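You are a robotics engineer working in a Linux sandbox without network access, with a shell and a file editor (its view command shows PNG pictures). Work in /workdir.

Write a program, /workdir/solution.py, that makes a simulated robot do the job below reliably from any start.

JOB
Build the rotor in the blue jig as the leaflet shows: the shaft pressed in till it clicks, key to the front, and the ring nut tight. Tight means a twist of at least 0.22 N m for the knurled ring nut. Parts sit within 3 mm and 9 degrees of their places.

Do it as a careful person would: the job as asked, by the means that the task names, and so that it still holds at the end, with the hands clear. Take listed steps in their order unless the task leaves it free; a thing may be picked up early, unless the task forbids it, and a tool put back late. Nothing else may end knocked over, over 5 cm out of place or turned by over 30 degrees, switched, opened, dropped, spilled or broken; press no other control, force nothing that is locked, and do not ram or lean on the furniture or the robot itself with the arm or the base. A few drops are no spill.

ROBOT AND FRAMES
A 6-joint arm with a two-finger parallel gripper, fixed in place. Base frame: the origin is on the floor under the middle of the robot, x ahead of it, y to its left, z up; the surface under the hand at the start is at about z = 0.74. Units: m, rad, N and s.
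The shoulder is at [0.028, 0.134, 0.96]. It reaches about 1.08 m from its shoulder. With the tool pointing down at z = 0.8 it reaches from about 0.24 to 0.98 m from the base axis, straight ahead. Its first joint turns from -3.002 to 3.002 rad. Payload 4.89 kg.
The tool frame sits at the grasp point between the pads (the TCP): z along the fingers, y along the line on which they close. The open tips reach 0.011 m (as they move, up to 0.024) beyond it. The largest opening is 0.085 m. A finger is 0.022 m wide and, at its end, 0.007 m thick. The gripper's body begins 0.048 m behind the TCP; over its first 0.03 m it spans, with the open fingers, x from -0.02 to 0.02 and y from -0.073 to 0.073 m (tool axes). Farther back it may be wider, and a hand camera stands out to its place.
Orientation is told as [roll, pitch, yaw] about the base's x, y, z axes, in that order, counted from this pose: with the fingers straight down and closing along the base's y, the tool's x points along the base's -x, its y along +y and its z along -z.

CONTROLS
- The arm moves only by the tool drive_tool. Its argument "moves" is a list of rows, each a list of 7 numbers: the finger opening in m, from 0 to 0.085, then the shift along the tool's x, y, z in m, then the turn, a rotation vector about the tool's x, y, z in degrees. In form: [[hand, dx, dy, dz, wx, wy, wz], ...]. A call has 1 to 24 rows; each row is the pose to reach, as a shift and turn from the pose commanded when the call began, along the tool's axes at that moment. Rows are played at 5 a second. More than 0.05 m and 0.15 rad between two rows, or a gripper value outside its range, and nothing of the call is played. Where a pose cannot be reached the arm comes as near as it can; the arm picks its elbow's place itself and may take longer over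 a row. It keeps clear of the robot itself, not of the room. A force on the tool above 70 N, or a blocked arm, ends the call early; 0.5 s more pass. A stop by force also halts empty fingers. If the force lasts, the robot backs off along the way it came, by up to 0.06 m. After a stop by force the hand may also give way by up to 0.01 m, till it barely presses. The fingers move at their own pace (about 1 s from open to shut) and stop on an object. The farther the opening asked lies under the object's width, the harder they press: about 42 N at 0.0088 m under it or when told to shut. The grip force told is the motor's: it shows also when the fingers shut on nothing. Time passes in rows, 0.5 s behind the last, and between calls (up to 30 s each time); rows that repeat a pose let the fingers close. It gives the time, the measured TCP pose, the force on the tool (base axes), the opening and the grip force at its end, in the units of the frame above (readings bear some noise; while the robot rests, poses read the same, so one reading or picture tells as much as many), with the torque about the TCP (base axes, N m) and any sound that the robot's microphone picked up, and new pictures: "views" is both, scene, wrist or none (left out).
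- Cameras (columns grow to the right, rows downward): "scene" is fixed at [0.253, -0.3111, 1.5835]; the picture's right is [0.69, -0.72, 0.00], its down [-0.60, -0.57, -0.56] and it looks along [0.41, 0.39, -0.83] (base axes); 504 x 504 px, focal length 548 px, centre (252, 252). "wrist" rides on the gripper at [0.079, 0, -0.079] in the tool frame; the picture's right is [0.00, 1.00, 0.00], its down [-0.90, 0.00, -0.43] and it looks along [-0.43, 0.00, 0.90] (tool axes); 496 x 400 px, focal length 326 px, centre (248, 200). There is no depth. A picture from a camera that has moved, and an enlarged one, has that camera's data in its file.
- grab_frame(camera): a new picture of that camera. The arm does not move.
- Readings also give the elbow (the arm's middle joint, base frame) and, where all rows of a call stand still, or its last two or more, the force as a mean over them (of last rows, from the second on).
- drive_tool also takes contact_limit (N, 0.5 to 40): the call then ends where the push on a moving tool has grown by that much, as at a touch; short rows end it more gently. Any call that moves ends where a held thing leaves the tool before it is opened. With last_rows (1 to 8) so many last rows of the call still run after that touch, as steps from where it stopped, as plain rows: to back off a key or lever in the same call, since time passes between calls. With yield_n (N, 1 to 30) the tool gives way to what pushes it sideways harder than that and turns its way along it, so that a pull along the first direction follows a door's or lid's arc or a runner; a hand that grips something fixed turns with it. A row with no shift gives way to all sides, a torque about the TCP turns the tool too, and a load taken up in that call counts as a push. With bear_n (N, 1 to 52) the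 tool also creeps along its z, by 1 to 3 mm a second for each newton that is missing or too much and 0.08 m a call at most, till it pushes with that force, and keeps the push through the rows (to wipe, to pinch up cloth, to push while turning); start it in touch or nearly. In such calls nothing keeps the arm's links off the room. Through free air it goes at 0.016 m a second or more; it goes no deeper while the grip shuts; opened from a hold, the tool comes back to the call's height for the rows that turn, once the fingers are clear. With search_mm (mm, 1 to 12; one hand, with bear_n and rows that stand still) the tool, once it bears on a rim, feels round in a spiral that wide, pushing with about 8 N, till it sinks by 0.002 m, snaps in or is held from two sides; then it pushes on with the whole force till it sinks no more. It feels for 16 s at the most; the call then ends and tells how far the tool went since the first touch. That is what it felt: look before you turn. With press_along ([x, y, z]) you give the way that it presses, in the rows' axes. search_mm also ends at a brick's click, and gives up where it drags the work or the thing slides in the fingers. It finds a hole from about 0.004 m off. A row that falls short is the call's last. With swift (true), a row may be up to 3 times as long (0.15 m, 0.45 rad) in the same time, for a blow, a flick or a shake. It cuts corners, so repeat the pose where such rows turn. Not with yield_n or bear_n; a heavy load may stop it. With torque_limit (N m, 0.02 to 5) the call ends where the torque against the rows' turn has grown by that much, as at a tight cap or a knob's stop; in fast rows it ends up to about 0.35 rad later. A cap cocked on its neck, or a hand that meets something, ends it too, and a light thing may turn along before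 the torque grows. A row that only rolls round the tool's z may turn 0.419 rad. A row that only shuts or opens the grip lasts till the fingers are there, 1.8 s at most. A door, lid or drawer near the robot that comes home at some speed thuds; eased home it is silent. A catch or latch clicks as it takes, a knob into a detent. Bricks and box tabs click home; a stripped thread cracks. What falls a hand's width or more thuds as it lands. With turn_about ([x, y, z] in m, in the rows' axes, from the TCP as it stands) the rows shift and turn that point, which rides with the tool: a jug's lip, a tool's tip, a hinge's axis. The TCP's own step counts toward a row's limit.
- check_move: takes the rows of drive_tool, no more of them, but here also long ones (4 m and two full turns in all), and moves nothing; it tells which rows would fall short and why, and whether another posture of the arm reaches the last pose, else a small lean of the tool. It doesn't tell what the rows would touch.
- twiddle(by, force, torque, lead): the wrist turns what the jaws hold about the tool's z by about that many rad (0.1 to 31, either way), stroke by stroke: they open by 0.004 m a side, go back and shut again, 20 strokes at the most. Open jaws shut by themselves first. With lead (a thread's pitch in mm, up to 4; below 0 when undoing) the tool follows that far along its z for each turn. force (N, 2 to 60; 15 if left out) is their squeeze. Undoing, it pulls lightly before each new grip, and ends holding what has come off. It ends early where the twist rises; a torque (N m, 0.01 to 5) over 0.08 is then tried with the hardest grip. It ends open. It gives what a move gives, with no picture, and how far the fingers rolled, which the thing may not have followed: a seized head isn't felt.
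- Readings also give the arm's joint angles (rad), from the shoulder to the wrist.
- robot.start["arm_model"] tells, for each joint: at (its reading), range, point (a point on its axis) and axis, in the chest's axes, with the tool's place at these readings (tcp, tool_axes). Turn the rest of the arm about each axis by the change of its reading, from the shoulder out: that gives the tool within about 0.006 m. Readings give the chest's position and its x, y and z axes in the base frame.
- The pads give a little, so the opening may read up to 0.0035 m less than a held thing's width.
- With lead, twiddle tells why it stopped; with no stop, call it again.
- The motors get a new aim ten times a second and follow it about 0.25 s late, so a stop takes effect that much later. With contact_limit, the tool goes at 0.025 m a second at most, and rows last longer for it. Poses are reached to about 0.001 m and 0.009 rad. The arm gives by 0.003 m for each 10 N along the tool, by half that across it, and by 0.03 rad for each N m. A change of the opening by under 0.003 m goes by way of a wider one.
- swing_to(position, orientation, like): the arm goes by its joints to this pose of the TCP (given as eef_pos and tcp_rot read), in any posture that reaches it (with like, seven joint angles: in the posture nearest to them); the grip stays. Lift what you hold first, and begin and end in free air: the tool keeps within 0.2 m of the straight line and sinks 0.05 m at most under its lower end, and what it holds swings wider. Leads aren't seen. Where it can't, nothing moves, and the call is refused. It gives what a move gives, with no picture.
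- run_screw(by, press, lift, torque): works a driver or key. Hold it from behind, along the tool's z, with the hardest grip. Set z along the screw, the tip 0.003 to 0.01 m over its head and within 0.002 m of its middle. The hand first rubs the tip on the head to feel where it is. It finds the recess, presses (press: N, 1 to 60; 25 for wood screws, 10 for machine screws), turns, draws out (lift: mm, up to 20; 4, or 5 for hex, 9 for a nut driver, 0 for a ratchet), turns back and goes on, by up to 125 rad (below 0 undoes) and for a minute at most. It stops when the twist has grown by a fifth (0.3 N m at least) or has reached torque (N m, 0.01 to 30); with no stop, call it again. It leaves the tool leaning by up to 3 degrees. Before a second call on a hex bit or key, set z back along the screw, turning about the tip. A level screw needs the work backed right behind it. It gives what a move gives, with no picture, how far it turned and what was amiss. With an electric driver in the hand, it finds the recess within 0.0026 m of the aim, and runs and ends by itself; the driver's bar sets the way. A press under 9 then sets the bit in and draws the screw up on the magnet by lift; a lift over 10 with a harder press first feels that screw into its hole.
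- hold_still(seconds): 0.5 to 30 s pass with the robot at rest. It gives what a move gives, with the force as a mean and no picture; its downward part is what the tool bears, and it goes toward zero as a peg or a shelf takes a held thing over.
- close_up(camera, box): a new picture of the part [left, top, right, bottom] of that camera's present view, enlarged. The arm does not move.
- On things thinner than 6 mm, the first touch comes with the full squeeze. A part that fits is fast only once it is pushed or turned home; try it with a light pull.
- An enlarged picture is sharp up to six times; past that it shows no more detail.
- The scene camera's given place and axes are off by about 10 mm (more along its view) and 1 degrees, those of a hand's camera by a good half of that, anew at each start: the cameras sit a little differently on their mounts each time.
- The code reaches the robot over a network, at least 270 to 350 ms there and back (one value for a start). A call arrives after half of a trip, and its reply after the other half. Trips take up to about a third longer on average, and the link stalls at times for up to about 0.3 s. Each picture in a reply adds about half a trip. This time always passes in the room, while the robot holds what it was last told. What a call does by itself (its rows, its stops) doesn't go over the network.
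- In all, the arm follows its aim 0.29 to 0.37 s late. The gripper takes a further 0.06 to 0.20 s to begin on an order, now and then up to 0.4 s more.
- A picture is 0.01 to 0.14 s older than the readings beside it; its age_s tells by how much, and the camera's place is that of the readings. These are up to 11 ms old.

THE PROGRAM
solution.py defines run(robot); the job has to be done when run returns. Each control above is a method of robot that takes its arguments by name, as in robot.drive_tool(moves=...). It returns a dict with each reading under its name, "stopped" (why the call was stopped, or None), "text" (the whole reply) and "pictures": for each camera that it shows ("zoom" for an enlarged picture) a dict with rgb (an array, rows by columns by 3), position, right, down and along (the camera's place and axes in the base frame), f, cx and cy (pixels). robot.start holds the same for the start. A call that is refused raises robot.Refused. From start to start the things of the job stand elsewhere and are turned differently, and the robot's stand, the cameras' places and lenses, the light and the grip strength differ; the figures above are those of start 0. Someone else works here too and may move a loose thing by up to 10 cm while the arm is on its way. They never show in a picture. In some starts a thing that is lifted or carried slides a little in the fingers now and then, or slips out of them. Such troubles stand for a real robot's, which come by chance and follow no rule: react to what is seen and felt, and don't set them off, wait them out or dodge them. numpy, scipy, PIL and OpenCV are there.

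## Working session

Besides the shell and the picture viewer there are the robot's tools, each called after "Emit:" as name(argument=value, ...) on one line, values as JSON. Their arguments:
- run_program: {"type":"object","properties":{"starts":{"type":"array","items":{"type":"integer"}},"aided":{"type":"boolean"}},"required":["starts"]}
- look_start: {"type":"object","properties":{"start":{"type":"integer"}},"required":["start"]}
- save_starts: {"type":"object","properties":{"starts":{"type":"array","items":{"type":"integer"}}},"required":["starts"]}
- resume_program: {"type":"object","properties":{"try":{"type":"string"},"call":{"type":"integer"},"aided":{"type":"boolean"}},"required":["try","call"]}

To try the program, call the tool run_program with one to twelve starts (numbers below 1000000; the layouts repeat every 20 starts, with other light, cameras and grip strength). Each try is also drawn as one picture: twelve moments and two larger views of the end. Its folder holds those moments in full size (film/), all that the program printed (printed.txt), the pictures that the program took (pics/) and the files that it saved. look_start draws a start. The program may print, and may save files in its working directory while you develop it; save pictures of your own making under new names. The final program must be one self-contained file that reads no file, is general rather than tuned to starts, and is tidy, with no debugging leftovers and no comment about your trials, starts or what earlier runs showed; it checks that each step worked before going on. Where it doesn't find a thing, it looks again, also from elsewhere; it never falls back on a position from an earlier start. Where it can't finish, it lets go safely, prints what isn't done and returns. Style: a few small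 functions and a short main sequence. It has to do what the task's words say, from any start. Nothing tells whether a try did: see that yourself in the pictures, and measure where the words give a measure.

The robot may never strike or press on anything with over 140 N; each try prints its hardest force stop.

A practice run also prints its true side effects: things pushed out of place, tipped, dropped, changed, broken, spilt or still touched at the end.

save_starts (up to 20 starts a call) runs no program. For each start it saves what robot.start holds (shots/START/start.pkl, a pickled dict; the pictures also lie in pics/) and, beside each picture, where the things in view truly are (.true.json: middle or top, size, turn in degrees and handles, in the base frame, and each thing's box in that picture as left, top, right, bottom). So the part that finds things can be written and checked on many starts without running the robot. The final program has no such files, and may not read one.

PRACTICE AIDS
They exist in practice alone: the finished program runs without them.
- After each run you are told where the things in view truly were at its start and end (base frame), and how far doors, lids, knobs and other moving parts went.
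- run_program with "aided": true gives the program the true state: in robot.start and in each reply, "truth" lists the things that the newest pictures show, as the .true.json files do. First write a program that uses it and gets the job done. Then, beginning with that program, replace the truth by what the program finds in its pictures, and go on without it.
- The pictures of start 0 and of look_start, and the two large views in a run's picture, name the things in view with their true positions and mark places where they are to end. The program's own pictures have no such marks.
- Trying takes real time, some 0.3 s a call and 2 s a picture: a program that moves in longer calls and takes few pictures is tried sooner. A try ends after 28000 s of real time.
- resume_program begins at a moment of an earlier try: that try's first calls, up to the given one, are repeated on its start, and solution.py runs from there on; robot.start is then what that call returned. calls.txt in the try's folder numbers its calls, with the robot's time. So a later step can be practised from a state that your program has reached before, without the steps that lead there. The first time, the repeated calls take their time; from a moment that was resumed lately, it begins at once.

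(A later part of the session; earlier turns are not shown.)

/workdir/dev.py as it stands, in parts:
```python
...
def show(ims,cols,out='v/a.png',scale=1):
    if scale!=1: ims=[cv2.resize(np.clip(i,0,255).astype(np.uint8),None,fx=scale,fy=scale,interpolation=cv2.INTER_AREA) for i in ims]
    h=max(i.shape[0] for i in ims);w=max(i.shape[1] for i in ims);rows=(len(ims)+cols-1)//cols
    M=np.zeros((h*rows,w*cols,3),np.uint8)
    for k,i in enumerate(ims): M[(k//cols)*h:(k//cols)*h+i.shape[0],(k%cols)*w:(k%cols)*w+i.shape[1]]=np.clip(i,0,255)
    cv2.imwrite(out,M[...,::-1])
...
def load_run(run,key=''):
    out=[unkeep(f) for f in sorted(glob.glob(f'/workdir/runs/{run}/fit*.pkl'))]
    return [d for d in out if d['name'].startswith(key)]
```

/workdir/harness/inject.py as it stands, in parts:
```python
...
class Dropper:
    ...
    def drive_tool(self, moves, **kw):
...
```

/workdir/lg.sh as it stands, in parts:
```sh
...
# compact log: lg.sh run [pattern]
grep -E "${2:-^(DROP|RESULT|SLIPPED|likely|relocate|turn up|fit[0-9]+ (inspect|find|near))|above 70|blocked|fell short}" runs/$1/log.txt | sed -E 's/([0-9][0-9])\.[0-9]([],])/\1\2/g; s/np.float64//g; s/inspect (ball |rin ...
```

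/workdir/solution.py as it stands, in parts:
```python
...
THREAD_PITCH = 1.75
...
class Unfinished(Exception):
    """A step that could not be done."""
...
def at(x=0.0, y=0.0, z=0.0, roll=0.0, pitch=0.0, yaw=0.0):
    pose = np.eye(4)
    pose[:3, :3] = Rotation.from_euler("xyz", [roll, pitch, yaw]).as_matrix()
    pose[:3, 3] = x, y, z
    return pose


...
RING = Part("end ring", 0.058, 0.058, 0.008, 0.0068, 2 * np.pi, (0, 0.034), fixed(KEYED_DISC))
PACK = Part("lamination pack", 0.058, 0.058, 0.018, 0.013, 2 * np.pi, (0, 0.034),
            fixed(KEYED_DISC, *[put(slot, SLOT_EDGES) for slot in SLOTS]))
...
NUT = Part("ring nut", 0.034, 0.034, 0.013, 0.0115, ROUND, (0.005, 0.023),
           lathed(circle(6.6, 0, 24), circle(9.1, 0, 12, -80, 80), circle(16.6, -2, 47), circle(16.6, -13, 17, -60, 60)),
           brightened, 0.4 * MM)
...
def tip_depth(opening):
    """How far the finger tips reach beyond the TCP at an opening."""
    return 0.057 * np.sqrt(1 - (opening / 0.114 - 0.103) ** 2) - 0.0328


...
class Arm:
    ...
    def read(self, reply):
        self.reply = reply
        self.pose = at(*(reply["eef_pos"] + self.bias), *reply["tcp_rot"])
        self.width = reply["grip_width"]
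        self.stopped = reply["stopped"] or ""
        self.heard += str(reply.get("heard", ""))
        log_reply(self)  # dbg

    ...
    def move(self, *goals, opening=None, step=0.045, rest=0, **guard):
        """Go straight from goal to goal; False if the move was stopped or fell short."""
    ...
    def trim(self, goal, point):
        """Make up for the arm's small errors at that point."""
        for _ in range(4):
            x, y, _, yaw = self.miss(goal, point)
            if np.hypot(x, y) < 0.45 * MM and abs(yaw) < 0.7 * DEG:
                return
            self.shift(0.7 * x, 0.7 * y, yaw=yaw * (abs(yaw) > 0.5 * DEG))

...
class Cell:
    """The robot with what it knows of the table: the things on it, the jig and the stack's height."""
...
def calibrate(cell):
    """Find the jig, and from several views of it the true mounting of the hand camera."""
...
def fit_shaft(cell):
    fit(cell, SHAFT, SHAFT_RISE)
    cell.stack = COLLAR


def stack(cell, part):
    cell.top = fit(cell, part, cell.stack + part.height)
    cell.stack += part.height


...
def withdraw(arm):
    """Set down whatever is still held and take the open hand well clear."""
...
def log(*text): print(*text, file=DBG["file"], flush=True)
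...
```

```bash
cd /workdir && cat > harness/nut.py <<'EOF'


def run(robot):
    def nut(r):
        T = r.get("truth") or []
        T = T.get("things", []) if isinstance(T, dict) else T
        return [t for t in T if "nut" in t["name"]]
    def go(opening, deg, n=1, dz=0, **kw):
        r = robot.drive_tool(moves=[[opening, 0, 0, dz, 0, 0, deg * (k + 1) / n] for k in range(n)] + [[opening, 0, 0, dz, 0, 0, deg]] * 3, views="wrist", **kw)
        t = nut(r)
        print(f"t {r['t']} yaw {np.degrees(r['tcp_rot'][2]):.1f} z {r['eef_pos'][2]:.4f} Mz {r['moment'][2]} F {r['force']} w {1000*r['grip_width']:.1f} g {r['grasp_force']} nut", t and (t[0]["yaw"], t[0]["centre"]), r["stopped"] or "")
        return r
    r = go(0.05, 0)
    print(nut(r))
    go(0, 0)
    for k in range(24):
        go(0, 2)
    go(0.05, 0)
    go(0, 0)
    for k in range(6):
        go(0, 12, 12, torque_limit=0.3)
EOF
cat src/*.py harness/nut.py > solution.py
```

```text
(no output)
```

Emit:
resume_program(try="013_start22", call=215, aided=true)

```text
start 22: the program ran to its end; ended at 583 s after 34 calls; force stops 0; side effects: none; picture: runs/014_start22/film.png
truly, at the start (base frame, m): end ring middle [0.547, 0.029, 0.744], turned -58.0 degrees; lamination pack middle [0.55, 0.17, 0.749], turned 149.0 degrees; lamination pack middle [0.454, -0.126, 0.749], turned -142.0 degrees; end ring middle [0.513, -0.227, 0.744], turned -87.0 degrees; magnet block middle [0.64, -0.257, 0.761], turned -90.0 degrees; magnet block middle [0.64, -0.302, 0.761], turned -90.0 degrees; magnet block middle [0.64, -0.347, 0.761], turned -90.0 degrees; magnet block middle [0.64, -0.392, 0.761], turned -90.0 degrees; ball bearing middle [0.742, -0.428, 0.744], turned -106.0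 degrees; rotor shaft middle [0.66, 0.06, 0.803], turned -50.0 degrees; knurled ring nut middle [0.537, -0.297, 0.746], turned 120.0 degrees
truly, at the end (base frame, m): end ring middle [0.58, -0.11, 0.832], turned -93.0 degrees; lamination pack middle [0.58, -0.11, 0.819], turned -90.0 degrees; lamination pack middle [0.58, -0.11, 0.801], turned -89.0 degrees; end ring middle [0.58, -0.11, 0.788], turned -89.0 degrees; ball bearing middle [0.742, -0.428, 0.744], turned -106.0 degrees; rotor shaft middle [0.58, -0.11, 0.814], turned -90.0 degrees; knurled ring nut middle [0.537, -0.306, 0.746], turned 118.0 degrees; leaflet middle [0.846, -0.075, 0.873], turned -98.0 degrees
 -0.306, 0.746]) 
t 522.9 yaw 112.8 z 0.7770 Mz 0.03 F [0.1, -0.3, 0.2] w 0.0 g 26.9 nut (118.0, [0.537, -0.306, 0.746]) 
t 524.9 yaw 110.8 z 0.7771 Mz 0.01 F [0.3, 0.6, 0.5] w 0.0 g 27.7 nut (118.0, [0.537, -0.306, 0.746]) 
t 526.9 yaw 108.8 z 0.7771 Mz -0.02 F [0.1, -0.5, -1.0] w 0.0 g 26.9 nut (118.0, [0.537, -0.306, 0.746]) 
t 528.8 yaw 107.0 z 0.7771 Mz 0.0 F [0.4, 0.9, 0.2] w 0.0 g 27.5 nut (118.0, [0.537, -0.306, 0.746]) 
t 530.7 yaw 104.9 z 0.7771 Mz 0.0 F [0.7, 0.4, -0.1] w 0.0 g 27.3 nut (118.0, [0.537, -0.306, 0.746]) 
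t 532.8 yaw 102.7 z 0.7771 Mz 0.0 F [0.6, -0.1, 0.0] w 0.0 g 27.3 nut (118.0, [0.537, -0.306, 0.746]) 
t 534.7 yaw 100.7 z 0.7773 Mz 0.0 F [0.3, -0.2, 0.2] w 0.0 g 27.2 nut (118.0, [0.537, -0.306, 0.746]) 
t 536.7 yaw 98.8 z 0.7774 Mz 0.04 F [-0.3, 0.3, -0.1] w 0.0 g 27.4 nut (118.0, [0.537, -0.306, 0.746]) 
t 538.6 yaw 97.0 z 0.7774 Mz 0.05 F [0.3, 0.2, -0.5] w 0.0 g 27.0 nut (118.0, [0.537, -0.306, 0.746]) 
t 540.6 yaw 94.9 z 0.7774 Mz -0.05 F [-0.3, -0.1, 0.9] w 0.0 g 27.3 nut (118.0, [0.537, -0.306, 0.746]) 
t 542.7 yaw 92.9 z 0.7774 Mz -0.03 F [-0.1, -0.8, 0.0] w 0.0 g 27.4 nut (118.0, [0.537, -0.306, 0.746]) 
t 544.7 yaw 90.7 z 0.7768 Mz -0.02 F [0.0, 0.4, -0.2] w 0.0 g 27.2 nut (118.0, [0.537, -0.306, 0.746]) 
t 546.7 yaw 88.9 z 0.7768 Mz 0.0 F [-1.2, 0.2, -0.1] w 0.0 g 27.0 nut (118.0, [0.537, -0.306, 0.746]) 
t 548.6 yaw 86.8 z 0.7768 Mz 0.0 F [1.0, 0.7, -0.5] w 0.0 g 27.5 nut (118.0, [0.537, -0.306, 0.746]) 
t 550.6 yaw 84.6 z 0.7768 Mz 0.02 F [0.0, -0.8, 0.4] w 0.0 g 27.1 nut (118.0, [0.537, -0.306, 0.746]) 
t 552.6 yaw 82.9 z 0.7769 Mz -0.01 F [-0.5, 0.1, -0.3] w 0.0 g 27.6 nut (118.0, [0.537, -0.306, 0.746]) 
t 555.3 yaw 82.9 z 0.7772 Mz 0.0 F [0.2, -0.2, 0.6] w 49.9 g 0.0 nut (118.0, [0.537, -0.306, 0.746]) 
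t 558.1 yaw 82.9 z 0.7772 Mz 0.02 F [0.0, 0.3, -0.1] w 0.0 g 29.6 nut (118.0, [0.537, -0.306, 0.746]) 
t 562.2 yaw 71.1 z 0.7773 Mz -0.01 F [0.4, 0.4, 0.2] w 0.0 g 29.9 nut (118.0, [0.537, -0.306, 0.746]) 
t 566.4 yaw 59.0 z 0.7773 Mz 0.02 F [0.3, -0.6, -0.2] w 0.0 g 29.9 nut (118.0, [0.537, -0.306, 0.746]) 
t 570.6 yaw 46.7 z 0.7770 Mz 0.03 F [0.2, 0.5, 0.1] w 0.0 g 29.7 nut (118.0, [0.537, -0.306, 0.746]) 
t 574.7 yaw 35.0 z 0.7770 Mz 0.03 F [-0.3, 0.6, -0.1] w 0.0 g 29.7 nut (118.0, [0.537, -0.306, 0.746]) 
t 578.9 yaw 22.7 z 0.7773 Mz -0.01 F [1.1, 0.7, -0.4] w 0.0 g 29.5 nut (118.0, [0.537, -0.306, 0.746]) 
t 583.0 yaw 10.8 z 0.7773 Mz 0.0 F [0.0, -0.6, 0.0] w 0.0 g 30.0 nut (118.0, [0.537, -0.306, 0.746])
```

Emit:
resume_program(try="013_start19", call=201, aided=true)

```text
start 19: the program ran to its end; ended at 716 s after 34 calls; force stops 0; side effects: ring nut is still touched; picture: runs/015_start19/film.png
truly, at the start (base frame, m): end ring middle [0.55, 0.039, 0.744], turned -39.0 degrees; lamination pack middle [0.432, 0.076, 0.749], turned 23.0 degrees; lamination pack middle [0.624, 0.173, 0.749], turned 178.0 degrees; end ring middle [0.445, -0.159, 0.744], turned 0.0 degrees; magnet block middle [0.64, -0.257, 0.761], turned -90.0 degrees; magnet block middle [0.64, -0.302, 0.761], turned -90.0 degrees; magnet block middle [0.64, -0.347, 0.761], turned -90.0 degrees; magnet block middle [0.64, -0.392, 0.761], turned -90.0 degrees; ball bearing middle [0.474, -0.232, 0.744], turned 139.0 degrees; rotor shaft middle [0.66, 0.06, 0.803], turned -50.0 degrees; knurled ring nut middle [0.537, -0.339, 0.746], turned 97.0 degrees
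truly, at the end (base frame, m): end ring middle [0.58, -0.11, 0.832], turned -94.0 degrees; lamination pack middle [0.58, -0.11, 0.801], turned -93.0 degrees; lamination pack middle [0.58, -0.11, 0.819], turned -94.0 degrees; end ring middle [0.58, -0.11, 0.788], turned -93.0 degrees; ball bearing middle [0.474, -0.232, 0.744], turned 139.0 degrees; rotor shaft middle [0.58, -0.11, 0.814], turned -90.0 degrees; knurled ring nut middle [0.58, -0.11, 0.843], turned -102.0 degrees; leaflet middle [0.843, -0.05, 0.873], turned -97.0 degrees
4 z 0.8646 Mz 0.16 F [-0.3, 0.2, 1.6] w 33.6 g 19.4 nut (-98.0, [0.58, -0.11, 0.843]) 
t 658.8 yaw -108.3 z 0.8646 Mz 0.17 F [-0.2, -0.5, 1.1] w 34.1 g 19.3 nut (-98.0, [0.58, -0.11, 0.843]) 
t 660.7 yaw -110.4 z 0.8646 Mz 0.2 F [-0.4, 0.4, 0.5] w 34.1 g 19.4 nut (-98.0, [0.58, -0.11, 0.843]) 
t 662.7 yaw -112.4 z 0.8646 Mz 0.16 F [0.0, 0.5, -0.1] w 34.1 g 19.5 nut (-98.0, [0.58, -0.11, 0.843]) 
t 664.6 yaw -114.4 z 0.8646 Mz 0.15 F [0.2, 0.3, -0.3] w 34.1 g 19.5 nut (-98.0, [0.58, -0.11, 0.843]) 
t 666.5 yaw -116.6 z 0.8646 Mz 0.08 F [0.3, -0.5, 0.4] w 34.1 g 19.8 nut (-99.0, [0.58, -0.11, 0.843]) 
t 668.4 yaw -118.4 z 0.8646 Mz 0.15 F [2.1, -1.5, 0.0] w 34.1 g 19.4 nut (-99.0, [0.58, -0.11, 0.843]) 
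t 670.3 yaw -120.4 z 0.8646 Mz 0.2 F [-0.4, -0.3, -0.9] w 33.7 g 20.0 nut (-99.0, [0.58, -0.11, 0.843]) 
t 672.2 yaw -122.4 z 0.8646 Mz 0.19 F [0.6, -0.6, -0.4] w 33.7 g 19.6 nut (-99.0, [0.58, -0.11, 0.843]) 
t 674.2 yaw -124.4 z 0.8646 Mz 0.15 F [-0.6, -1.1, 0.1] w 34.1 g 19.8 nut (-99.0, [0.58, -0.11, 0.843]) 
t 676.1 yaw -126.4 z 0.8646 Mz 0.17 F [-0.1, 0.5, -0.2] w 34.1 g 19.7 nut (-99.0, [0.58, -0.11, 0.843]) 
t 678.0 yaw -128.4 z 0.8647 Mz 0.15 F [2.4, -1.3, 0.2] w 34.1 g 20.4 nut (-100.0, [0.58, -0.11, 0.843]) 
t 679.9 yaw -130.4 z 0.8647 Mz 0.15 F [0.5, -0.4, -0.1] w 34.1 g 20.4 nut (-100.0, [0.58, -0.11, 0.843]) 
t 681.8 yaw -132.3 z 0.8646 Mz 0.1 F [0.9, 0.8, 0.0] w 34.1 g 19.8 nut (-100.0, [0.58, -0.11, 0.843]) 
t 683.7 yaw -134.3 z 0.8646 Mz 0.15 F [-0.8, -0.3, 0.2] w 34.1 g 19.5 nut (-100.0, [0.58, -0.11, 0.843]) 
t 685.6 yaw -136.5 z 0.8646 Mz 0.14 F [0.7, -0.5, -0.4] w 33.6 g 19.8 nut (-100.0, [0.58, -0.11, 0.843]) 
t 688.0 yaw -136.6 z 0.8645 Mz -0.01 F [-0.1, -0.5, -0.4] w 50.1 g 0.0 nut (-100.0, [0.58, -0.11, 0.843]) 
t 690.5 yaw -136.5 z 0.8647 Mz -0.01 F [2.0, -1.4, 0.3] w 33.6 g 19.4 nut (-100.0, [0.58, -0.11, 0.843]) 
t 695.9 yaw -148.4 z 0.8648 Mz 0.11 F [-0.3, -0.4, 0.0] w 33.9 g 19.6 nut (-101.0, [0.58, -0.11, 0.843]) 
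t 700.4 yaw -160.3 z 0.8649 Mz 0.13 F [0.2, -0.3, 0.2] w 33.9 g 19.4 nut (-101.0, [0.58, -0.11, 0.843]) 
t 704.5 yaw -172.2 z 0.8647 Mz 0.16 F [-0.4, 0.3, -0.6] w 33.9 g 19.7 nut (-101.0, [0.58, -0.11, 0.843]) 
t 708.6 yaw 175.4 z 0.8647 Mz 0.18 F [-0.7, -1.0, 0.5] w 33.7 g 20.1 nut (-101.0, [0.58, -0.11, 0.843]) 
t 712.8 yaw 163.6 z 0.8646 Mz 0.13 F [0.5, 0.3, -1.0] w 34.0 g 19.6 nut (-102.0, [0.58, -0.11, 0.843]) 
t 715.7 yaw 157.5 z 0.8646 Mz 0.12 F [4.4, 8.4, -0.1] w 34.0 g 19.7 nut (-102.0, [0.58, -0.11, 0.843])
```

```bash
cd /workdir && cat > harness/nut.py <<'EOF'


def tighten(cell):
    arm, robot = cell.arm, cell.arm.robot
    def nut(r):
        T = r.get("truth") or []
        T = T.get("things", []) if isinstance(T, dict) else T
        return [t for t in T if "nut" in t["name"]]
    def go(opening, deg, n=1, **kw):
        r = robot.drive_tool(moves=[[opening, 0, 0, 0, 0, 0, deg * (k + 1) / n] for k in range(n)] + [[opening, 0, 0, 0, 0, 0, deg]] * 3, views="wrist", **kw)
        t = nut(r); arm.read(r)
        log(f"NUT t {r['t']} yaw {np.degrees(r['tcp_rot'][2]):.1f} Mz {r['moment'][2]} F {r['force']} w {1000*r['grip_width']:.1f} g {r['grasp_force']} nut", t and (t[0]["yaw"], t[0]["centre"][2]), r["stopped"] or "")
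        return r
    low = at(*cell.middle, cell.jig[2, 3] + cell.stack + 0.0055 + tip_depth(NUT.width))
    arm.taken_at = None
    log("NUT", nut(go(0, 0)))
    def tw(**kw):
        arm.read(robot.twiddle(**kw)); s = arm.stopped
        log("NUT twiddle", kw, s, arm.reply["fingers rolled"], arm.reply["strokes"])
        arm.move(low, opening=NUT.width + 0.016, rest=1)
        arm.trim(low, (0, 0, 0))
        go(0.05, 0)
        return s
    for _ in range(5):
        if tw(by=31, force=15, torque=0.06, lead=THREAD_PITCH):
            break
    go(0, 0)
    for k in range(22):
        go(0, 1.5)
    for k in range(3):
        tw(by=2, force=60, torque=0.4, lead=0.1)
    go(0, 0)
    for k in range(16):
        go(0, -1.5)
    raise Unfinished("test over")


def run(robot):
    cell = Cell(robot)
    calibrate(cell); fit_shaft(cell)
    try:
        for part in RING, PACK, PACK, RING, NUT:
            stack(cell, part)
    except Unfinished as e:
        print(e)
    withdraw(cell.arm)
EOF
cat src/*.py harness/nut.py > solution.py
```

```text
(no output)
```

Emit:
run_program(starts=[17,18,19,22], aided=true)

```text
start 17: the program ran to its end; ended at 541 s after 231 calls; force stops 0; side effects: none; picture: runs/016_start17/film.png
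truly, at the start (base frame, m): end ring middle [0.378, 0.194, 0.744], turned -132.0 degrees; lamination pack middle [0.499, 0.393, 0.749], turned -85.0 degrees; lamination pack middle [0.642, 0.078, 0.749], turned -113.0 degrees; end ring middle [0.474, -0.01, 0.744], turned 60.0 degrees; magnet block middle [0.59, -0.058, 0.761], turned -90.0 degrees; magnet block middle [0.59, -0.103, 0.761], turned -90.0 degrees; magnet block middle [0.59, -0.148, 0.761], turned -90.0 degrees; magnet block middle [0.59, -0.193, 0.761], turned -90.0 degrees; ball bearing middle [0.444, -0.161, 0.744], turned -78.0 degrees; rotor shaft middle [0.61, 0.26, 0.803], turned -50.0 degrees; knurled ring nut middle [0.456, -0.087, 0.746], turned -84.0 degrees
truly, at the end (base frame, m): end ring middle [0.53, 0.09, 0.832], turned -90.0 degrees; lamination pack middle [0.53, 0.09, 0.819], turned -90.0 degrees; lamination pack middle [0.53, 0.09, 0.801], turned -90.0 degrees; end ring middle [0.53, 0.09, 0.788], turned -90.0 degrees; magnet block middle [0.59, -0.058, 0.761], turned -90.0 degrees; magnet block middle [0.59, -0.103, 0.761], turned -90.0 degrees; magnet block middle [0.59, -0.148, 0.761], turned -90.0 degrees; magnet block middle [0.59, -0.193, 0.761], turned -90.0 degrees; ball bearing middle [0.444, -0.161, 0.744], turned -78.0 degrees; rotor shaft middle [0.53, 0.09, 0.814], turned -90.0 degrees; knurled ring nut middle [0.53, 0.09, 0.851], turned 115.0 degrees; leaflet middle [0.832, 0.061, 0.873], turned -94.0 degrees
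test over

start 18: the program ran to its end; ended at 741 s after 232 calls; force stops 0; side effects: none; picture: runs/016_start18/film.png
truly, at the start (base frame, m): end ring middle [0.537, 0.178, 0.744], turned -79.0 degrees; lamination pack middle [0.528, 0.411, 0.749], turned -7.0 degrees; lamination pack middle [0.483, 0.038, 0.749], turned 98.0 degrees; end ring middle [0.586, -0.104, 0.744], turned 88.0 degrees; magnet block middle [0.69, -0.107, 0.761], turned -90.0 degrees; magnet block middle [0.69, -0.152, 0.761], turned -90.0 degrees; magnet block middle [0.69, -0.197, 0.761], turned -90.0 degrees; magnet block middle [0.69, -0.242, 0.761], turned -90.0 degrees; ball bearing middle [0.763, -0.118, 0.744], turned 15.0 degrees; rotor shaft middle [0.71, 0.21, 0.803], turned -50.0 degrees; knurled ring nut middle [0.532, -0.22, 0.746], turned 77.0 degrees
truly, at the end (base frame, m): end ring middle [0.63, 0.04, 0.788], turned -90.0 degrees; lamination pack middle [0.63, 0.04, 0.819], turned -90.0 degrees; lamination pack middle [0.63, 0.04, 0.801], turned -88.0 degrees; end ring middle [0.63, 0.04, 0.832], turned -90.0 degrees; magnet block middle [0.69, -0.107, 0.761], turned -90.0 degrees; magnet block middle [0.69, -0.152, 0.761], turned -90.0 degrees; magnet block middle [0.69, -0.197, 0.761], turned -90.0 degrees; magnet block middle [0.69, -0.242, 0.761], turned -90.0 degrees; ball bearing middle [0.763, -0.118, 0.744], turned 15.0 degrees; rotor shaft middle [0.63, 0.04, 0.814], turned -90.0 degrees; knurled ring nut middle [0.63, 0.04, 0.843], turned 60.0 degrees; leaflet middle [0.94, -0.028, 0.873], turned -85.0 degrees
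test over

start 19: the program ran to its end; ended at 646 s after 202 calls; force stops 0; side effects: none; picture: runs/016_start19/film.png
truly, at the start (base frame, m): end ring middle [0.55, 0.039, 0.744], turned -39.0 degrees; lamination pack middle [0.432, 0.076, 0.749], turned 23.0 degrees; lamination pack middle [0.624, 0.173, 0.749], turned 178.0 degrees; end ring middle [0.445, -0.159, 0.744], turned 0.0 degrees; magnet block middle [0.64, -0.257, 0.761], turned -90.0 degrees; magnet block middle [0.64, -0.302, 0.761], turned -90.0 degrees; magnet block middle [0.64, -0.347, 0.761], turned -90.0 degrees; magnet block middle [0.64, -0.392, 0.761], turned -90.0 degrees; ball bearing middle [0.474, -0.232, 0.744], turned 139.0 degrees; rotor shaft middle [0.66, 0.06, 0.803], turned -50.0 degrees; knurled ring nut middle [0.537, -0.339, 0.746], turned 97.0 degrees
truly, at the end (base frame, m): end ring middle [0.58, -0.11, 0.832], turned -90.0 degrees; lamination pack middle [0.58, -0.11, 0.801], turned -91.0 degrees; lamination pack middle [0.58, -0.11, 0.819], turned -91.0 degrees; end ring middle [0.58, -0.11, 0.788], turned -91.0 degrees; magnet block middle [0.64, -0.257, 0.761], turned -90.0 degrees; magnet block middle [0.64, -0.302, 0.761], turned -90.0 degrees; magnet block middle [0.64, -0.392, 0.761], turned -90.0 degrees; ball bearing middle [0.474, -0.232, 0.744], turned 139.0 degrees; rotor shaft middle [0.58, -0.11, 0.814], turned -90.0 degrees; knurled ring nut middle [0.58, -0.11, 0.843], turned -17.0 degrees; leaflet middle [0.843, -0.05, 0.873], turned -97.0 degrees
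test over

start 22: the program ran to its end; ended at 661 s after 217 calls; force stops 0; side effects: none; picture: runs/016_start22/film.png
truly, at the start (base frame, m): end ring middle [0.547, 0.029, 0.744], turned -58.0 degrees; lamination pack middle [0.55, 0.17, 0.749], turned 149.0 degrees; lamination pack middle [0.454, -0.126, 0.749], turned -142.0 degrees; end ring middle [0.513, -0.227, 0.744], turned -87.0 degrees; magnet block middle [0.64, -0.257, 0.761], turned -90.0 degrees; magnet block middle [0.64, -0.302, 0.761], turned -90.0 degrees; magnet block middle [0.64, -0.347, 0.761], turned -90.0 degrees; magnet block middle [0.64, -0.392, 0.761], turned -90.0 degrees; ball bearing middle [0.742, -0.428, 0.744], turned -106.0 degrees; rotor shaft middle [0.66, 0.06, 0.803], turned -50.0 degrees; knurled ring nut middle [0.537, -0.297, 0.746], turned 120.0 degrees
truly, at the end (base frame, m): end ring middle [0.58, -0.11, 0.832], turned -91.0 degrees; lamination pack middle [0.58, -0.11, 0.819], turned -91.0 degrees; lamination pack middle [0.58, -0.11, 0.801], turned -91.0 degrees; end ring middle [0.58, -0.11, 0.788], turned -92.0 degrees; magnet block middle [0.64, -0.257, 0.761], turned -90.0 degrees; magnet block middle [0.64, -0.302, 0.761], turned -90.0 degrees; magnet block middle [0.64, -0.347, 0.761], turned -90.0 degrees; magnet block middle [0.64, -0.392, 0.761], turned -90.0 degrees; ball bearing middle [0.742, -0.428, 0.744], turned -106.0 degrees; rotor shaft middle [0.58, -0.11, 0.814], turned -90.0 degrees; knurled ring nut middle [0.58, -0.11, 0.843], turned 119.0 degrees; leaflet middle [0.846, -0.075, 0.873], turned -98.0 degrees
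test over
```

```bash
cd /workdir; grep "^NUT \[" runs/016_start18/log.txt | cut -c1-500; for s in 18 22 19 17; do echo "== $s"; grep "^NUT [tw]" runs/016_start$s/log.txt | sed -E 's/NUT t [0-9.]+ yaw //; s/ F \[.*\] w [0-9.]+ g [0-9.]+ nut//; s/ Mz / /; s/, 0\.8[0-9]*\)//; s/ \(/ n/' | sed -E "s/NUT twiddle/\nTW/" | tr '\n' '|' | sed 's/||/\n/g' | cut -c1-1200; echo; done
```

```text
NUT [{'name': 'knurled ring nut', 'centre': [0.63, 0.04, 0.853], 'size': [0.034, 0.034, 0.013], 'yaw': 77.0, 'tilt': 0, 'foot_top_z': [0.847, 0.86]}]
== 18
0.0 0.01 n77.0 
TW {'by': 31, 'force': 15, 'torque': 0.06, 'lead': 1.75}  15.359 6|-0.2 0.02 n-82.0 
TW {'by': 31, 'force': 15, 'torque': 0.06, 'lead': 1.75}  15.359 6|-0.2 0.01 n119.0 
TW {'by': 31, 'force': 15, 'torque': 0.06, 'lead': 1.75} the twist at the wrist rose to the torque asked for 6.737 5|-0.1 0.0 n60.0 |-0.1 0.03 n60.0 |-1.1 0.27 n59.0 |-2.8 0.2 n59.0 |-4.2 0.2 n59.0 |-5.9 0.23 n58.0 |-7.0 0.26 n58.0 |-8.6 0.25 n58.0 |-10.2 0.29 n57.0 |-11.7 0.36 n57.0 |-12.9 0.32 n56.0 |-14.4 0.36 n56.0 |-15.9 0.37 n55.0 |-17.4 0.36 n54.0 |-19.0 0.31 n54.0 |-20.5 0.35 n54.0 |-22.0 0.38 n53.0 |-23.6 0.34 n53.0 |-25.2 0.29 n53.0 |-26.4 0.31 n52.0 |-28.0 0.34 n52.0 |-29.5 0.33 n52.0 |-30.9 0.38 n51.0 |-32.4 0.43 n51.0 
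TW {'by': 2, 'force': 60, 'torque': 0.4, 'lead': 0.1} the twist at the wrist rose to the torque asked for 0.0 2|0.2 -0.02 n51.0 
TW {'by': 2, 'force': 60, 'torque': 0.4, 'lead': 0.1} the twist at the wrist rose to the torque asked for 0.0 2|-0.1 0.0 n51.0 
TW {'by': 2, 'force': 60, 'torque': 0.4, 'lead': 0.1} the twist at the wrist rose to the torque asked for 0.0 2|0.2 -0.01 n51.0 |0.2 0.01 n51.0 |1.1 -0.36 n52.0 |2.6 -0.39 n52.0 |3.8 -0.35 n53.0 |5.6 -0.25 n54.0 |7.0 -0.4 n54.0 |8.7 -0.29 n55.0 |10.0 -0.27 n56.0 |11.7 -0.26 n56.0 |13.0 -0.24 n57.0 |14.7 -0.22 n57.0 |16.3 -0.23 n57.0 |17.5 -0.21 n58.0 |19.3 -0.27 n58.0 |20.5 -0.2 n59.0 |22.1 -0.26 n59.0 |23.5 -0.31 n60.0 |

== 22
0.2 0.03 n118.0 
TW {'by': 31, 'force': 15, 'torque': 0.06, 'lead': 1.75}  15.708 6|-0.2 0.01 n-63.0 
TW {'by': 31, 'force': 15, 'torque': 0.06, 'lead': 1.75}  15.708 6|0.0 0.0 n117.0 
TW {'by': 31, 'force': 15, 'torque': 0.06, 'lead': 1.75} the twist at the wrist rose to the torque asked for 5.341 4|-0.1 -0.02 n118.0 |-0.1 0.0 n118.0 |-1.4 0.07 n117.0 |-2.7 0.09 n115.0 |-4.2 0.11 n114.0 |-5.6 0.1 n112.0 |-7.1 0.14 n111.0 |-8.5 0.24 n109.0 |-10.0 0.18 n108.0 |-11.7 0.24 n106.0 |-12.9 0.27 n105.0 |-14.3 0.23 n104.0 |-16.0 0.23 n103.0 |-17.5 0.3 n102.0 |-19.0 0.33 n102.0 |-20.3 0.28 n101.0 |-22.1 0.23 n101.0 |-23.6 0.27 n101.0 |-24.9 0.32 n100.0 |-26.2 0.31 n100.0 |-27.8 0.33 n99.0 |-29.4 0.36 n99.0 |-30.9 0.33 n98.0 |-32.5 0.36 n98.0 
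TW {'by': 2, 'force': 60, 'torque': 0.4, 'lead': 0.1}  2.007 2|-0.2 0.0 n97.0 
TW {'by': 2, 'force': 60, 'torque': 0.4, 'lead': 0.1} the twist at the wrist rose to the torque asked for 0.0 2|-0.2 0.03 n97.0 
TW {'by': 2, 'force': 60, 'torque': 0.4, 'lead': 0.1} the twist at the wrist rose to the torque asked for 0.0 2|-0.2 0.01 n97.0 |-0.2 -0.01 n97.0 |0.8 -0.33 n98.0 |2.4 -0.3 n98.0 |4.0 -0.29 n99.0 |5.4 -0.33 n100.0 |6.8 -0.27 n102.0 |8.6 -0.19 n104.0 |9.9 -0.18 n105.0 |11.5 -0.14 n106.0 |13.3 -0.18 n108.0 |14.7 -0.15 n110.0 |16.2 -0.11 n111.0 |17.8 -0.09 n113.0 |19.3 -0.06 n114.0 |20.7 -0.08 n116.0 |22.2 -0.07 n117.0 |23.8 -0.04 n119.0 |

== 19
0.0 0.02 n97.0 
TW {'by': 31, 'force': 15, 'torque': 0.06, 'lead': 1.75}  18.85 7|-0.2 0.02 n100.0 
TW {'by': 31, 'force': 15, 'torque': 0.06, 'lead': 1.75}  15.708 6|0.1 -0.02 n-79.0 
TW {'by': 31, 'force': 15, 'torque': 0.06, 'lead': 1.75} the twist at the wrist rose to the torque asked for 4.904 4|0.1 0.0 n-8.0 |0.1 0.02 n-8.0 |-1.0 0.08 n-9.0 |-2.5 0.07 n-11.0 |-4.1 0.09 n-12.0 |-5.5 0.07 n-14.0 |-7.1 0.12 n-15.0 |-8.4 0.13 n-17.0 |-9.9 0.13 n-18.0 |-11.6 0.13 n-19.0 |-13.0 0.14 n-19.0 |-14.4 0.18 n-20.0 |-15.9 0.13 n-20.0 |-17.3 0.14 n-21.0 |-18.9 0.18 n-21.0 |-20.4 0.12 n-21.0 |-22.2 0.12 n-21.0 |-23.6 0.13 n-22.0 |-25.0 0.07 n-22.0 |-26.7 0.12 n-22.0 |-28.0 0.16 n-22.0 |-29.5 0.13 n-22.0 |-31.0 0.13 n-22.0 |-32.4 0.14 n-22.0 
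TW {'by': 2, 'force': 60, 'torque': 0.4, 'lead': 0.1}  2.007 2|0.0 0.01 n-23.0 
TW {'by': 2, 'force': 60, 'torque': 0.4, 'lead': 0.1}  2.007 2|-0.3 -0.02 n-24.0 
TW {'by': 2, 'force': 60, 'torque': 0.4, 'lead': 0.1}  2.007 2|-0.1 0.02 n-25.0 |-0.1 -0.01 n-25.0 |1.2 -0.14 n-25.0 |2.5 -0.18 n-24.0 |3.9 -0.17 n-24.0 |5.6 -0.12 n-24.0 |7.0 -0.06 n-24.0 |8.7 -0.09 n-23.0 |10.1 -0.08 n-23.0 |11.5 -0.1 n-23.0 |13.1 -0.12 n-23.0 |14.5 -0.13 n-22.0 |16.1 -0.1 n-22.0 |17.4 -0.1 n-21.0 |19.0 -0.15 n-21.0 |20.4 -0.18 n-20.0 |22.0 -0.16 n-18.0 |23.5 -0.11 n-17.0 |

== 17
0.0 -0.02 n-82.0 
TW {'by': 31, 'force': 15, 'torque': 0.06, 'lead': 1.75} the grip shut on nothing 2.793 2|0.2 0.01 n112.0 |0.2 0.01 n110.0 |-1.4 0.04 n108.0 |-2.8 0.02 n107.0 |-4.3 0.04 n105.0 |-5.8 -0.06 n104.0 |-7.3 0.05 n102.0 |-8.7 0.02 n101.0 |-10.5 0.04 n99.0 |-12.0 0.05 n97.0 |-13.3 0.03 n95.0 |-14.9 0.04 n94.0 |-16.3 0.0 n92.0 |-17.8 0.01 n91.0 |-19.2 0.01 n89.0 |-20.6 0.04 n87.0 |-22.2 0.03 n86.0 |-23.8 0.04 n84.0 |-25.2 0.03 n82.0 |-26.6 0.0 n81.0 |-28.2 0.01 n79.0 |-29.8 0.02 n78.0 |-31.2 0.03 n76.0 |-32.7 0.02 n75.0 
TW {'by': 2, 'force': 60, 'torque': 0.4, 'lead': 0.1}  2.007 2|-0.3 -0.02 n-40.0 
TW {'by': 2, 'force': 60, 'torque': 0.4, 'lead': 0.1}  2.007 2|0.1 -0.01 n-154.0 
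TW {'by': 2, 'force': 60, 'torque': 0.4, 'lead': 0.1}  2.007 2|-0.4 -0.02 n92.0 |-0.4 -0.02 n92.0 |1.1 -0.03 n93.0 |2.5 -0.06 n94.0 |4.0 -0.02 n96.0 |5.4 -0.04 n97.0 |7.1 -0.05 n99.0 |8.6 -0.02 n101.0 |10.2 -0.01 n102.0 |11.7 -0.03 n104.0 |13.2 -0.04 n105.0 |14.6 -0.03 n107.0 |16.2 -0.01 n108.0 |17.6 -0.03 n110.0 |19.1 -0.03 n111.0 |20.6 -0.03 n112.0 |22.1 -0.09 n114.0 |23.6 -0.03 n116.0 |
```

```bash
cd /workdir && for d in runs/0{08,09,10,11,12,13}_*; do g=$(grep -oE "w=(9|10|3[34]|5[678])\.[0-9] g=[0-9.]+" $d/log.txt | sed 's/.*g=//' | sort -n | awk '$1>5{a[n++]=$1} END{print a[int(n/2)]}'); echo -n "${d#runs/}:$g  "; done; echo; grep -A14 "held shaft" runs/016_start19/log.txt | cut -c1-200 | tail -9; grep -A14 "held shaft" runs/016_start18/log.txt | cut -c1-200 | tail -9; grep -n "NUT t " runs/016_start19/log.txt | sed -n '27,32p' | cut -c1-120; grep -n -E "twiddle" runs/016_start19/calls.txt; sed -n '176,184p' runs/016_start19/calls.txt
```

```text
008_start1:32.6  008_start2:29.6  008_start3:23.7  008_start4:34.4  009_start5:  009_start6:  009_start7:  009_start8:  010_start5:35.5  010_start6:42.7  010_start7:26.6  010_start8:34.3  011_start10:44.2  011_start11:30.6  011_start12:39.2  011_start13:25.5  011_start14:29.6  011_start15:36.7  011_start16:32.5  011_start9:20.7  012_start10:44.0  012_start11:31.3  012_start12:40.2  012_start13:25.9  012_start14:29.9  012_start9:20.8  013_start17:23.8  013_start18:40.2  013_start19:19.8  013_start21:27.6  013_start22:36.6  013_start23:26.7  
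   t=71.3 [581.3, -109.0, 911.3, 0.2, -0.1, 0.2] F[-0.7, -0.6, -0.6] M[0.0, -0.02, -0.04] w=22.2 g=0.0  
fit012 seated shaft [0.1, 0.1, 0.6, 0.0, -0.0, -0.4]: [580.6, -109.3, 869.6, 0.0, 0.0, 179.8] share 0.94 TRUE [580.0, -110.0, 814.0] top 869 yaw -90.0 tilt 0
   t=75.3 [447.6, -158.1, 916.1, 0.1, 0.1, -49.9] F[0.1, 0.8, -0.3] M[-0.01, -0.04, 0.01] w=85.2 g=0.1  
   t=80.6 [447.5, -157.5, 914.9, 0.0, 0.0, 50.1] F[0.8, 0.8, -0.1] M[0.02, 0.03, -0.02] w=85.2 g=0.0  
fit013 inspect end ring level=True posture 0 of [1.0, 0.25, 0.27]: [445.3, -158.9, 748.0, 0.0, -0.0, -89.5] share 1.00 TRUE [445.0, -159.0, 744.0] top 748 yaw 0.0 tilt 0
grip [445.3, -158.9, 760.9, 0.0, 0.0, 45.0] clearance 0.015
   t=85.5 [444.4, -159.6, 779.3, 0.0, 0.4, 44.6] F[0.9, 0.2, 0.2] M[0.01, -0.04, 0.01] w=70.3 g=0.1  
fit014 near end ring: [445.1, -158.4, 748.0, 0.0, 0.0, -89.4] share 0.99 TRUE [445.0, -159.0, 744.0] top 748 yaw 0.0 tilt 0
   t=87.8 [445.3, -158.1, 761.1, 0.0, 0.3, 45.2] F[-0.5, -0.5, 0.0] M[0.0, -0.01, 0.03] w=70.3 g=0.0  
   t=73.2 [629.3, 40.5, 871.0, -0.1, -0.6, -0.1] F[1.2, -1.6, 4.0] M[-0.05, 0.0, -0.04] w=10.1 g=41.1  {'heard': 'snap'}
short by -0.3 [-0.99 -0.21 26.2   4.76]
   t=75.9 [629.5, 40.2, 871.0, -0.0, -0.6, -0.1] F[0.9, -0.9, 0.8] M[0.0, 0.0, -0.01] w=22.0 g=0.2  
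   t=78.0 [629.1, 40.1, 913.2, 0.0, 0.1, -0.1] F[-0.3, 0.3, -0.2] M[-0.04, -0.01, 0.0] w=22.0 g=0.0  
fit012 seated shaft [0.1, 0.1, 0.7, -0.0, -0.0, -0.4]: [629.5, 39.7, 869.8, -0.0, -0.0, 179.7] share 0.95 TRUE [630.0, 40.0, 814.0] top 869 yaw -90.0 tilt 0
   t=82.0 [538.8, 179.7, 916.4, 0.2, 0.3, -49.7] F[-0.1, 0.2, 0.0] M[-0.01, 0.0, 0.01] w=85.5 g=0.0  
   t=87.4 [539.5, 179.0, 914.2, -0.0, 0.3, 50.1] F[0.7, 0.3, -0.6] M[0.03, -0.01, -0.03] w=85.5 g=0.1  
fit013 inspect end ring level=True posture 0 of [1.0, 0.24, 0.3]: [536.0, 177.1, 748.0, 0.0, 0.0, -168.8] share 1.00 TRUE [537.0, 178.0, 744.0] top 748 yaw -79.0 tilt 0
grip [536.0, 177.1, 760.9, 0.0, 0.0, 5.0] clearance 0.015
216:NUT t 553.7 yaw -32.4 Mz 0.14 F [-0.3, -0.6, 0.0] w 33.4 g 20.2 nut (-22.0, 0.843) 
225:NUT t 573.9 yaw 0.0 Mz 0.01 F [-0.2, 0.8, -0.6] w 50.2 g 0.0 nut (-23.0, 0.843) 
230:NUT t 590.5 yaw -0.3 Mz -0.02 F [-0.3, 0.2, -0.5] w 50.0 g 0.1 nut (-24.0, 0.843) 
235:NUT t 606.7 yaw -0.1 Mz 0.02 F [-0.1, -0.1, 0.2] w 51.0 g 0.0 nut (-25.0, 0.843) 
237:NUT t 609.2 yaw -0.1 Mz -0.01 F [0.7, -0.3, 0.1] w 33.8 g 19.4 nut (-25.0, 0.843) 
239:NUT t 611.1 yaw 1.2 Mz -0.14 F [-0.4, -0.5, -0.1] w 33.9 g 19.7 nut (-25.0, 0.843) 
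135:135 394.5 s twiddle
139:139 463.9 s twiddle
144:144 504.7 s twiddle
170:170 562.0 s twiddle
177:177 584.2 s twiddle
180:180 600.4 s twiddle
176 573.9 s drive_tool
177 584.2 s twiddle
178 588.8 s drive_tool
179 590.5 s drive_tool
180 600.4 s twiddle
181 605.0 s drive_tool
182 606.7 s drive_tool
183 609.2 s drive_tool
184 611.1 s drive_tool
```

```bash
cd /workdir && cat > t57.py <<'EOF'
from dev import *
ims=[d['view'].rgb for r in ('013_start18','013_start21') for d in load_run(r,'seated ring nut')+load_run(r,'held ring nut')+load_run(r,'near ring nut')]
show(ims,3)
EOF
python3 t57.py
```

```text
(no output)
```

View /workdir/v/a.png

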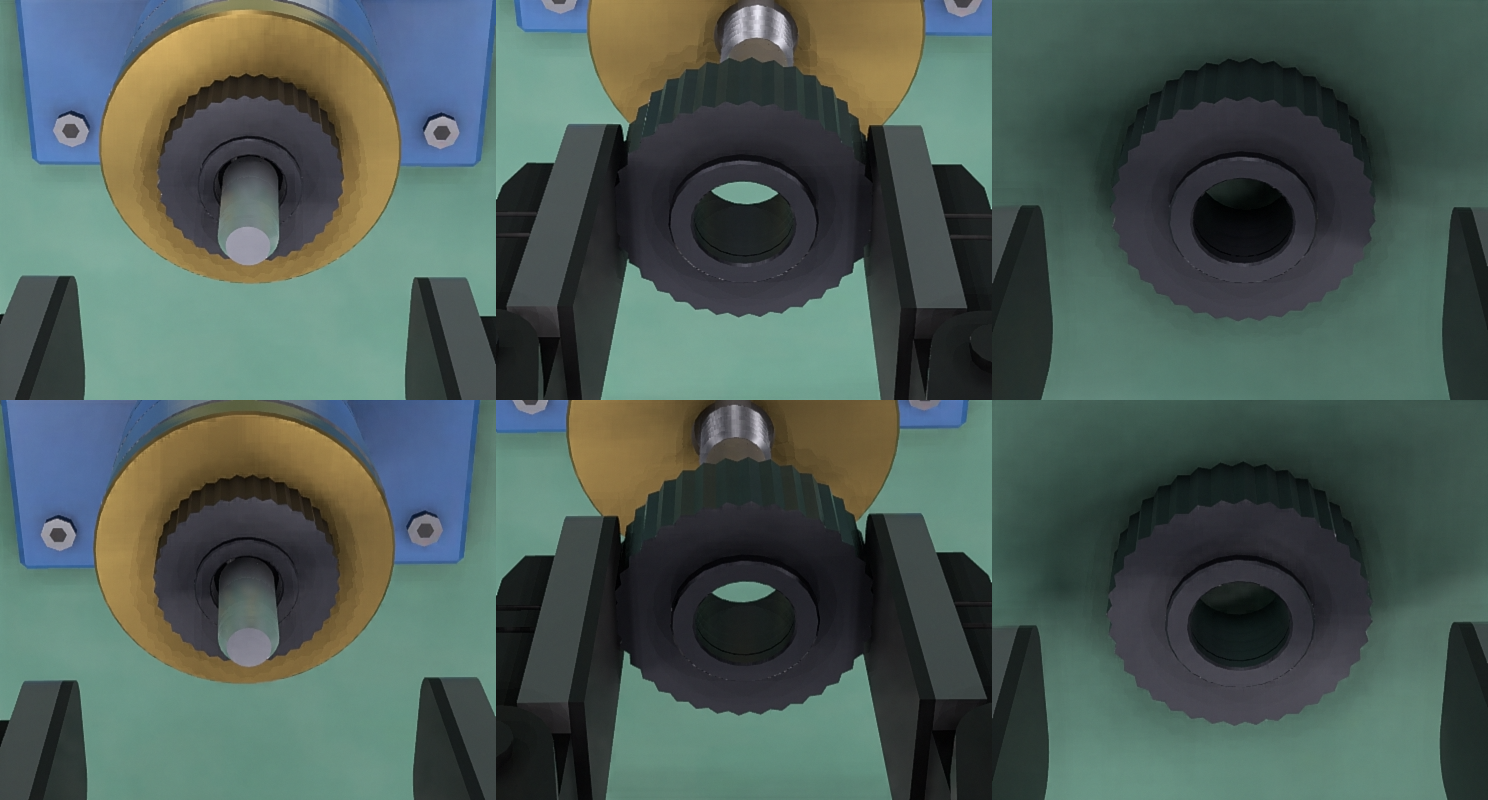

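```bash
cd /workdir && cat > harness/nut2.py <<'EOF'


def run(robot):
    def nut(r):
        T = r.get("truth") or []
        T = T.get("things", []) if isinstance(T, dict) else T
        return [t for t in T if "nut" in t["name"]]
    def go(opening, deg, n=1, dz=0, **kw):
        r = robot.drive_tool(moves=[[opening, 0, 0, dz * (k + 1) / n, 0, 0, deg * (k + 1) / n] for k in range(n)] + [[opening, 0, 0, dz, 0, 0, deg]] * 3, views="wrist", **kw)
        t = nut(r)
        log(f"NUT {kw} yaw {np.degrees(r['tcp_rot'][2]):.1f} p {r['eef_pos']} M {r['moment']} F {r['force']} w {1000*r['grip_width']:.1f} g {r['grasp_force']} nut", t and (t[0]["yaw"], t[0]["centre"][2]), r["stopped"] or "")
        return r
    go(0.05, 0)
    go(0.05, 0, 1, -0.012)
    go(0.021, 0)
    go(0.021, 0, 10, 0.012, contact_limit=5)
    for force in 20, 35, 50:
        go(0.021, 0, bear_n=force)
        for k in range(5):
            go(0.021, 4, 4, bear_n=force)
    go(0.021, 0, 3, -0.025)
EOF
cat src/*.py harness/nut2.py > solution.py
```

```text
(no output)
```

Emit:
resume_program(try="016_start19", call=176, aided=true)

```text
start 19: the program ran to its end; ended at 623 s after 23 calls; force stops 0; side effects: none; picture: runs/017_start19/film.png
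truly, at the start (base frame, m): end ring middle [0.55, 0.039, 0.744], turned -39.0 degrees; lamination pack middle [0.432, 0.076, 0.749], turned 23.0 degrees; lamination pack middle [0.624, 0.173, 0.749], turned 178.0 degrees; end ring middle [0.445, -0.159, 0.744], turned 0.0 degrees; magnet block middle [0.64, -0.257, 0.761], turned -90.0 degrees; magnet block middle [0.64, -0.302, 0.761], turned -90.0 degrees; magnet block middle [0.64, -0.347, 0.761], turned -90.0 degrees; magnet block middle [0.64, -0.392, 0.761], turned -90.0 degrees; ball bearing middle [0.474, -0.232, 0.744], turned 139.0 degrees; rotor shaft middle [0.66, 0.06, 0.803], turned -50.0 degrees; knurled ring nut middle [0.537, -0.339, 0.746], turned 97.0 degrees
truly, at the end (base frame, m): end ring middle [0.58, -0.11, 0.832], turned -96.0 degrees; lamination pack middle [0.58, -0.11, 0.801], turned -96.0 degrees; lamination pack middle [0.58, -0.11, 0.819], turned -96.0 degrees; end ring middle [0.58, -0.11, 0.788], turned -95.0 degrees; ball bearing middle [0.474, -0.232, 0.744], turned 139.0 degrees; rotor shaft middle [0.58, -0.11, 0.814], turned -90.0 degrees; knurled ring nut middle [0.58, -0.11, 0.843], turned -48.0 degrees; leaflet middle [0.843, -0.05, 0.873], turned -97.0 degrees
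```

```bash
cd /workdir; grep NUT runs/017_start19/log.txt | cut -c1-200
```

```text
NUT {} yaw -21.4 p [0.5795, -0.1109, 0.8633] M [-0.03, -0.01, 0.01] F [-0.2, -0.3, -0.5] w 50.0 g 0.0 nut (-45.0, 0.843) 
NUT {} yaw -21.5 p [0.5795, -0.1108, 0.8753] M [-0.04, 0.01, -0.01] F [0.1, -0.2, 0.1] w 50.0 g 0.1 nut (-45.0, 0.843) 
NUT {} yaw -21.5 p [0.5795, -0.1108, 0.8752] M [0.01, 0.02, 0.0] F [0.3, 1.8, 0.1] w 21.4 g 0.0 nut (-45.0, 0.843) 
NUT {'contact_limit': 5} yaw -21.4 p [0.5792, -0.1105, 0.8713] M [0.0, 0.02, 0.02] F [-0.8, 0.3, 0.5] w 21.4 g 0.1 nut (-45.0, 0.843) stopped in row 5: the force on the tool changed by as much as was 
NUT {'bear_n': 20} yaw -21.5 p [0.5791, -0.1109, 0.8709] M [-0.18, 0.03, 0.03] F [-4.6, 0.6, 19.3] w 22.0 g 1.1 nut (-45.0, 0.843) 
NUT {'bear_n': 20} yaw -25.1 p [0.5797, -0.1113, 0.8708] M [-0.15, 0.04, 0.1] F [-0.8, -0.5, 20.9] w 22.3 g 2.2 nut (-45.0, 0.843) 
NUT {'bear_n': 20} yaw -28.8 p [0.5803, -0.1118, 0.8708] M [-0.06, 0.02, 0.19] F [-2.4, 1.0, 21.2] w 22.3 g 1.4 nut (-45.0, 0.843) 
NUT {'bear_n': 20} yaw -33.0 p [0.5805, -0.1119, 0.8707] M [-0.09, -0.13, 0.18] F [1.7, 0.0, 20.1] w 22.3 g 1.8 nut (-45.0, 0.843) 
NUT {'bear_n': 20} yaw -36.8 p [0.5806, -0.112, 0.8707] M [0.02, -0.08, 0.17] F [0.8, 0.7, 20.6] w 22.8 g 2.4 nut (-45.0, 0.843) 
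NUT {'bear_n': 20} yaw -40.8 p [0.5803, -0.1118, 0.8706] M [0.03, -0.12, 0.21] F [1.5, 1.4, 20.7] w 22.8 g 2.4 nut (-45.0, 0.843) 
NUT {'bear_n': 35} yaw -40.9 p [0.5805, -0.1117, 0.8706] M [0.14, 0.01, 0.18] F [-1.9, 2.2, 35.5] w 22.8 g 4.4 nut (-45.0, 0.843) 
NUT {'bear_n': 35} yaw -45.1 p [0.58, -0.1118, 0.8706] M [0.19, -0.04, 0.21] F [-4.6, 1.2, 32.9] w 24.8 g 6.5 nut (-45.0, 0.843) 
NUT {'bear_n': 35} yaw -49.1 p [0.5798, -0.1118, 0.8707] M [0.06, 0.04, 0.2] F [-4.5, -0.9, 35.1] w 24.7 g 7.5 nut (-45.0, 0.843) 
NUT {'bear_n': 35} yaw -52.9 p [0.58, -0.1117, 0.8707] M [0.08, 0.0, 0.2] F [-5.6, 1.7, 35.1] w 24.7 g 7.3 nut (-46.0, 0.843) 
NUT {'bear_n': 35} yaw -57.0 p [0.5802, -0.112, 0.8707] M [0.07, -0.02, 0.24] F [-6.0, 0.4, 35.2] w 24.7 g 7.0 nut (-46.0, 0.843) 
NUT {'bear_n': 35} yaw -61.0 p [0.5802, -0.1122, 0.8707] M [-0.01, 0.02, 0.32] F [-5.2, -1.0, 34.1] w 24.7 g 7.6 nut (-46.0, 0.843) 
NUT {'bear_n': 50} yaw -61.1 p [0.5799, -0.1123, 0.8706] M [0.12, -0.1, 0.2] F [-8.6, 1.2, 49.7] w 25.7 g 8.6 nut (-46.0, 0.843) 
NUT {'bear_n': 50} yaw -64.8 p [0.58, -0.112, 0.8706] M [0.14, -0.1, 0.32] F [-7.5, 1.4, 49.0] w 25.7 g 8.4 nut (-47.0, 0.843) 
NUT {'bear_n': 50} yaw -68.8 p [0.58, -0.112, 0.8707] M [0.07, -0.07, 0.34] F [-8.4, 0.2, 49.1] w 25.7 g 8.7 nut (-47.0, 0.843) 
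NUT {'bear_n': 50} yaw -72.7 p [0.5803, -0.112, 0.8707] M [0.08, 0.02, 0.39] F [-8.0, 0.0, 48.9] w 25.7 g 8.6 nut (-48.0, 0.843) 
NUT {'bear_n': 50} yaw -76.8 p [0.5803, -0.1122, 0.8708] M [0.07, 0.05, 0.39] F [-8.4, 0.3, 50.3] w 25.7 g 9.1 nut (-48.0, 0.843) 
NUT {'bear_n': 50} yaw -80.7 p [0.5801, -0.1121, 0.8707] M [0.09, 0.06, 0.36] F [-9.1, 1.5, 50.4] w 25.9 g 9.8 nut (-48.0, 0.843) 
NUT {} yaw -81.4 p [0.5785, -0.1117, 0.874] M [-0.02, 0.01, 0.0] F [0.3, -1.0, 0.5] w 20.9 g 0.0 nut (-48.0, 0.843) stopped in row 5: the held thing left the tool; the commanded pose is now the measur
```

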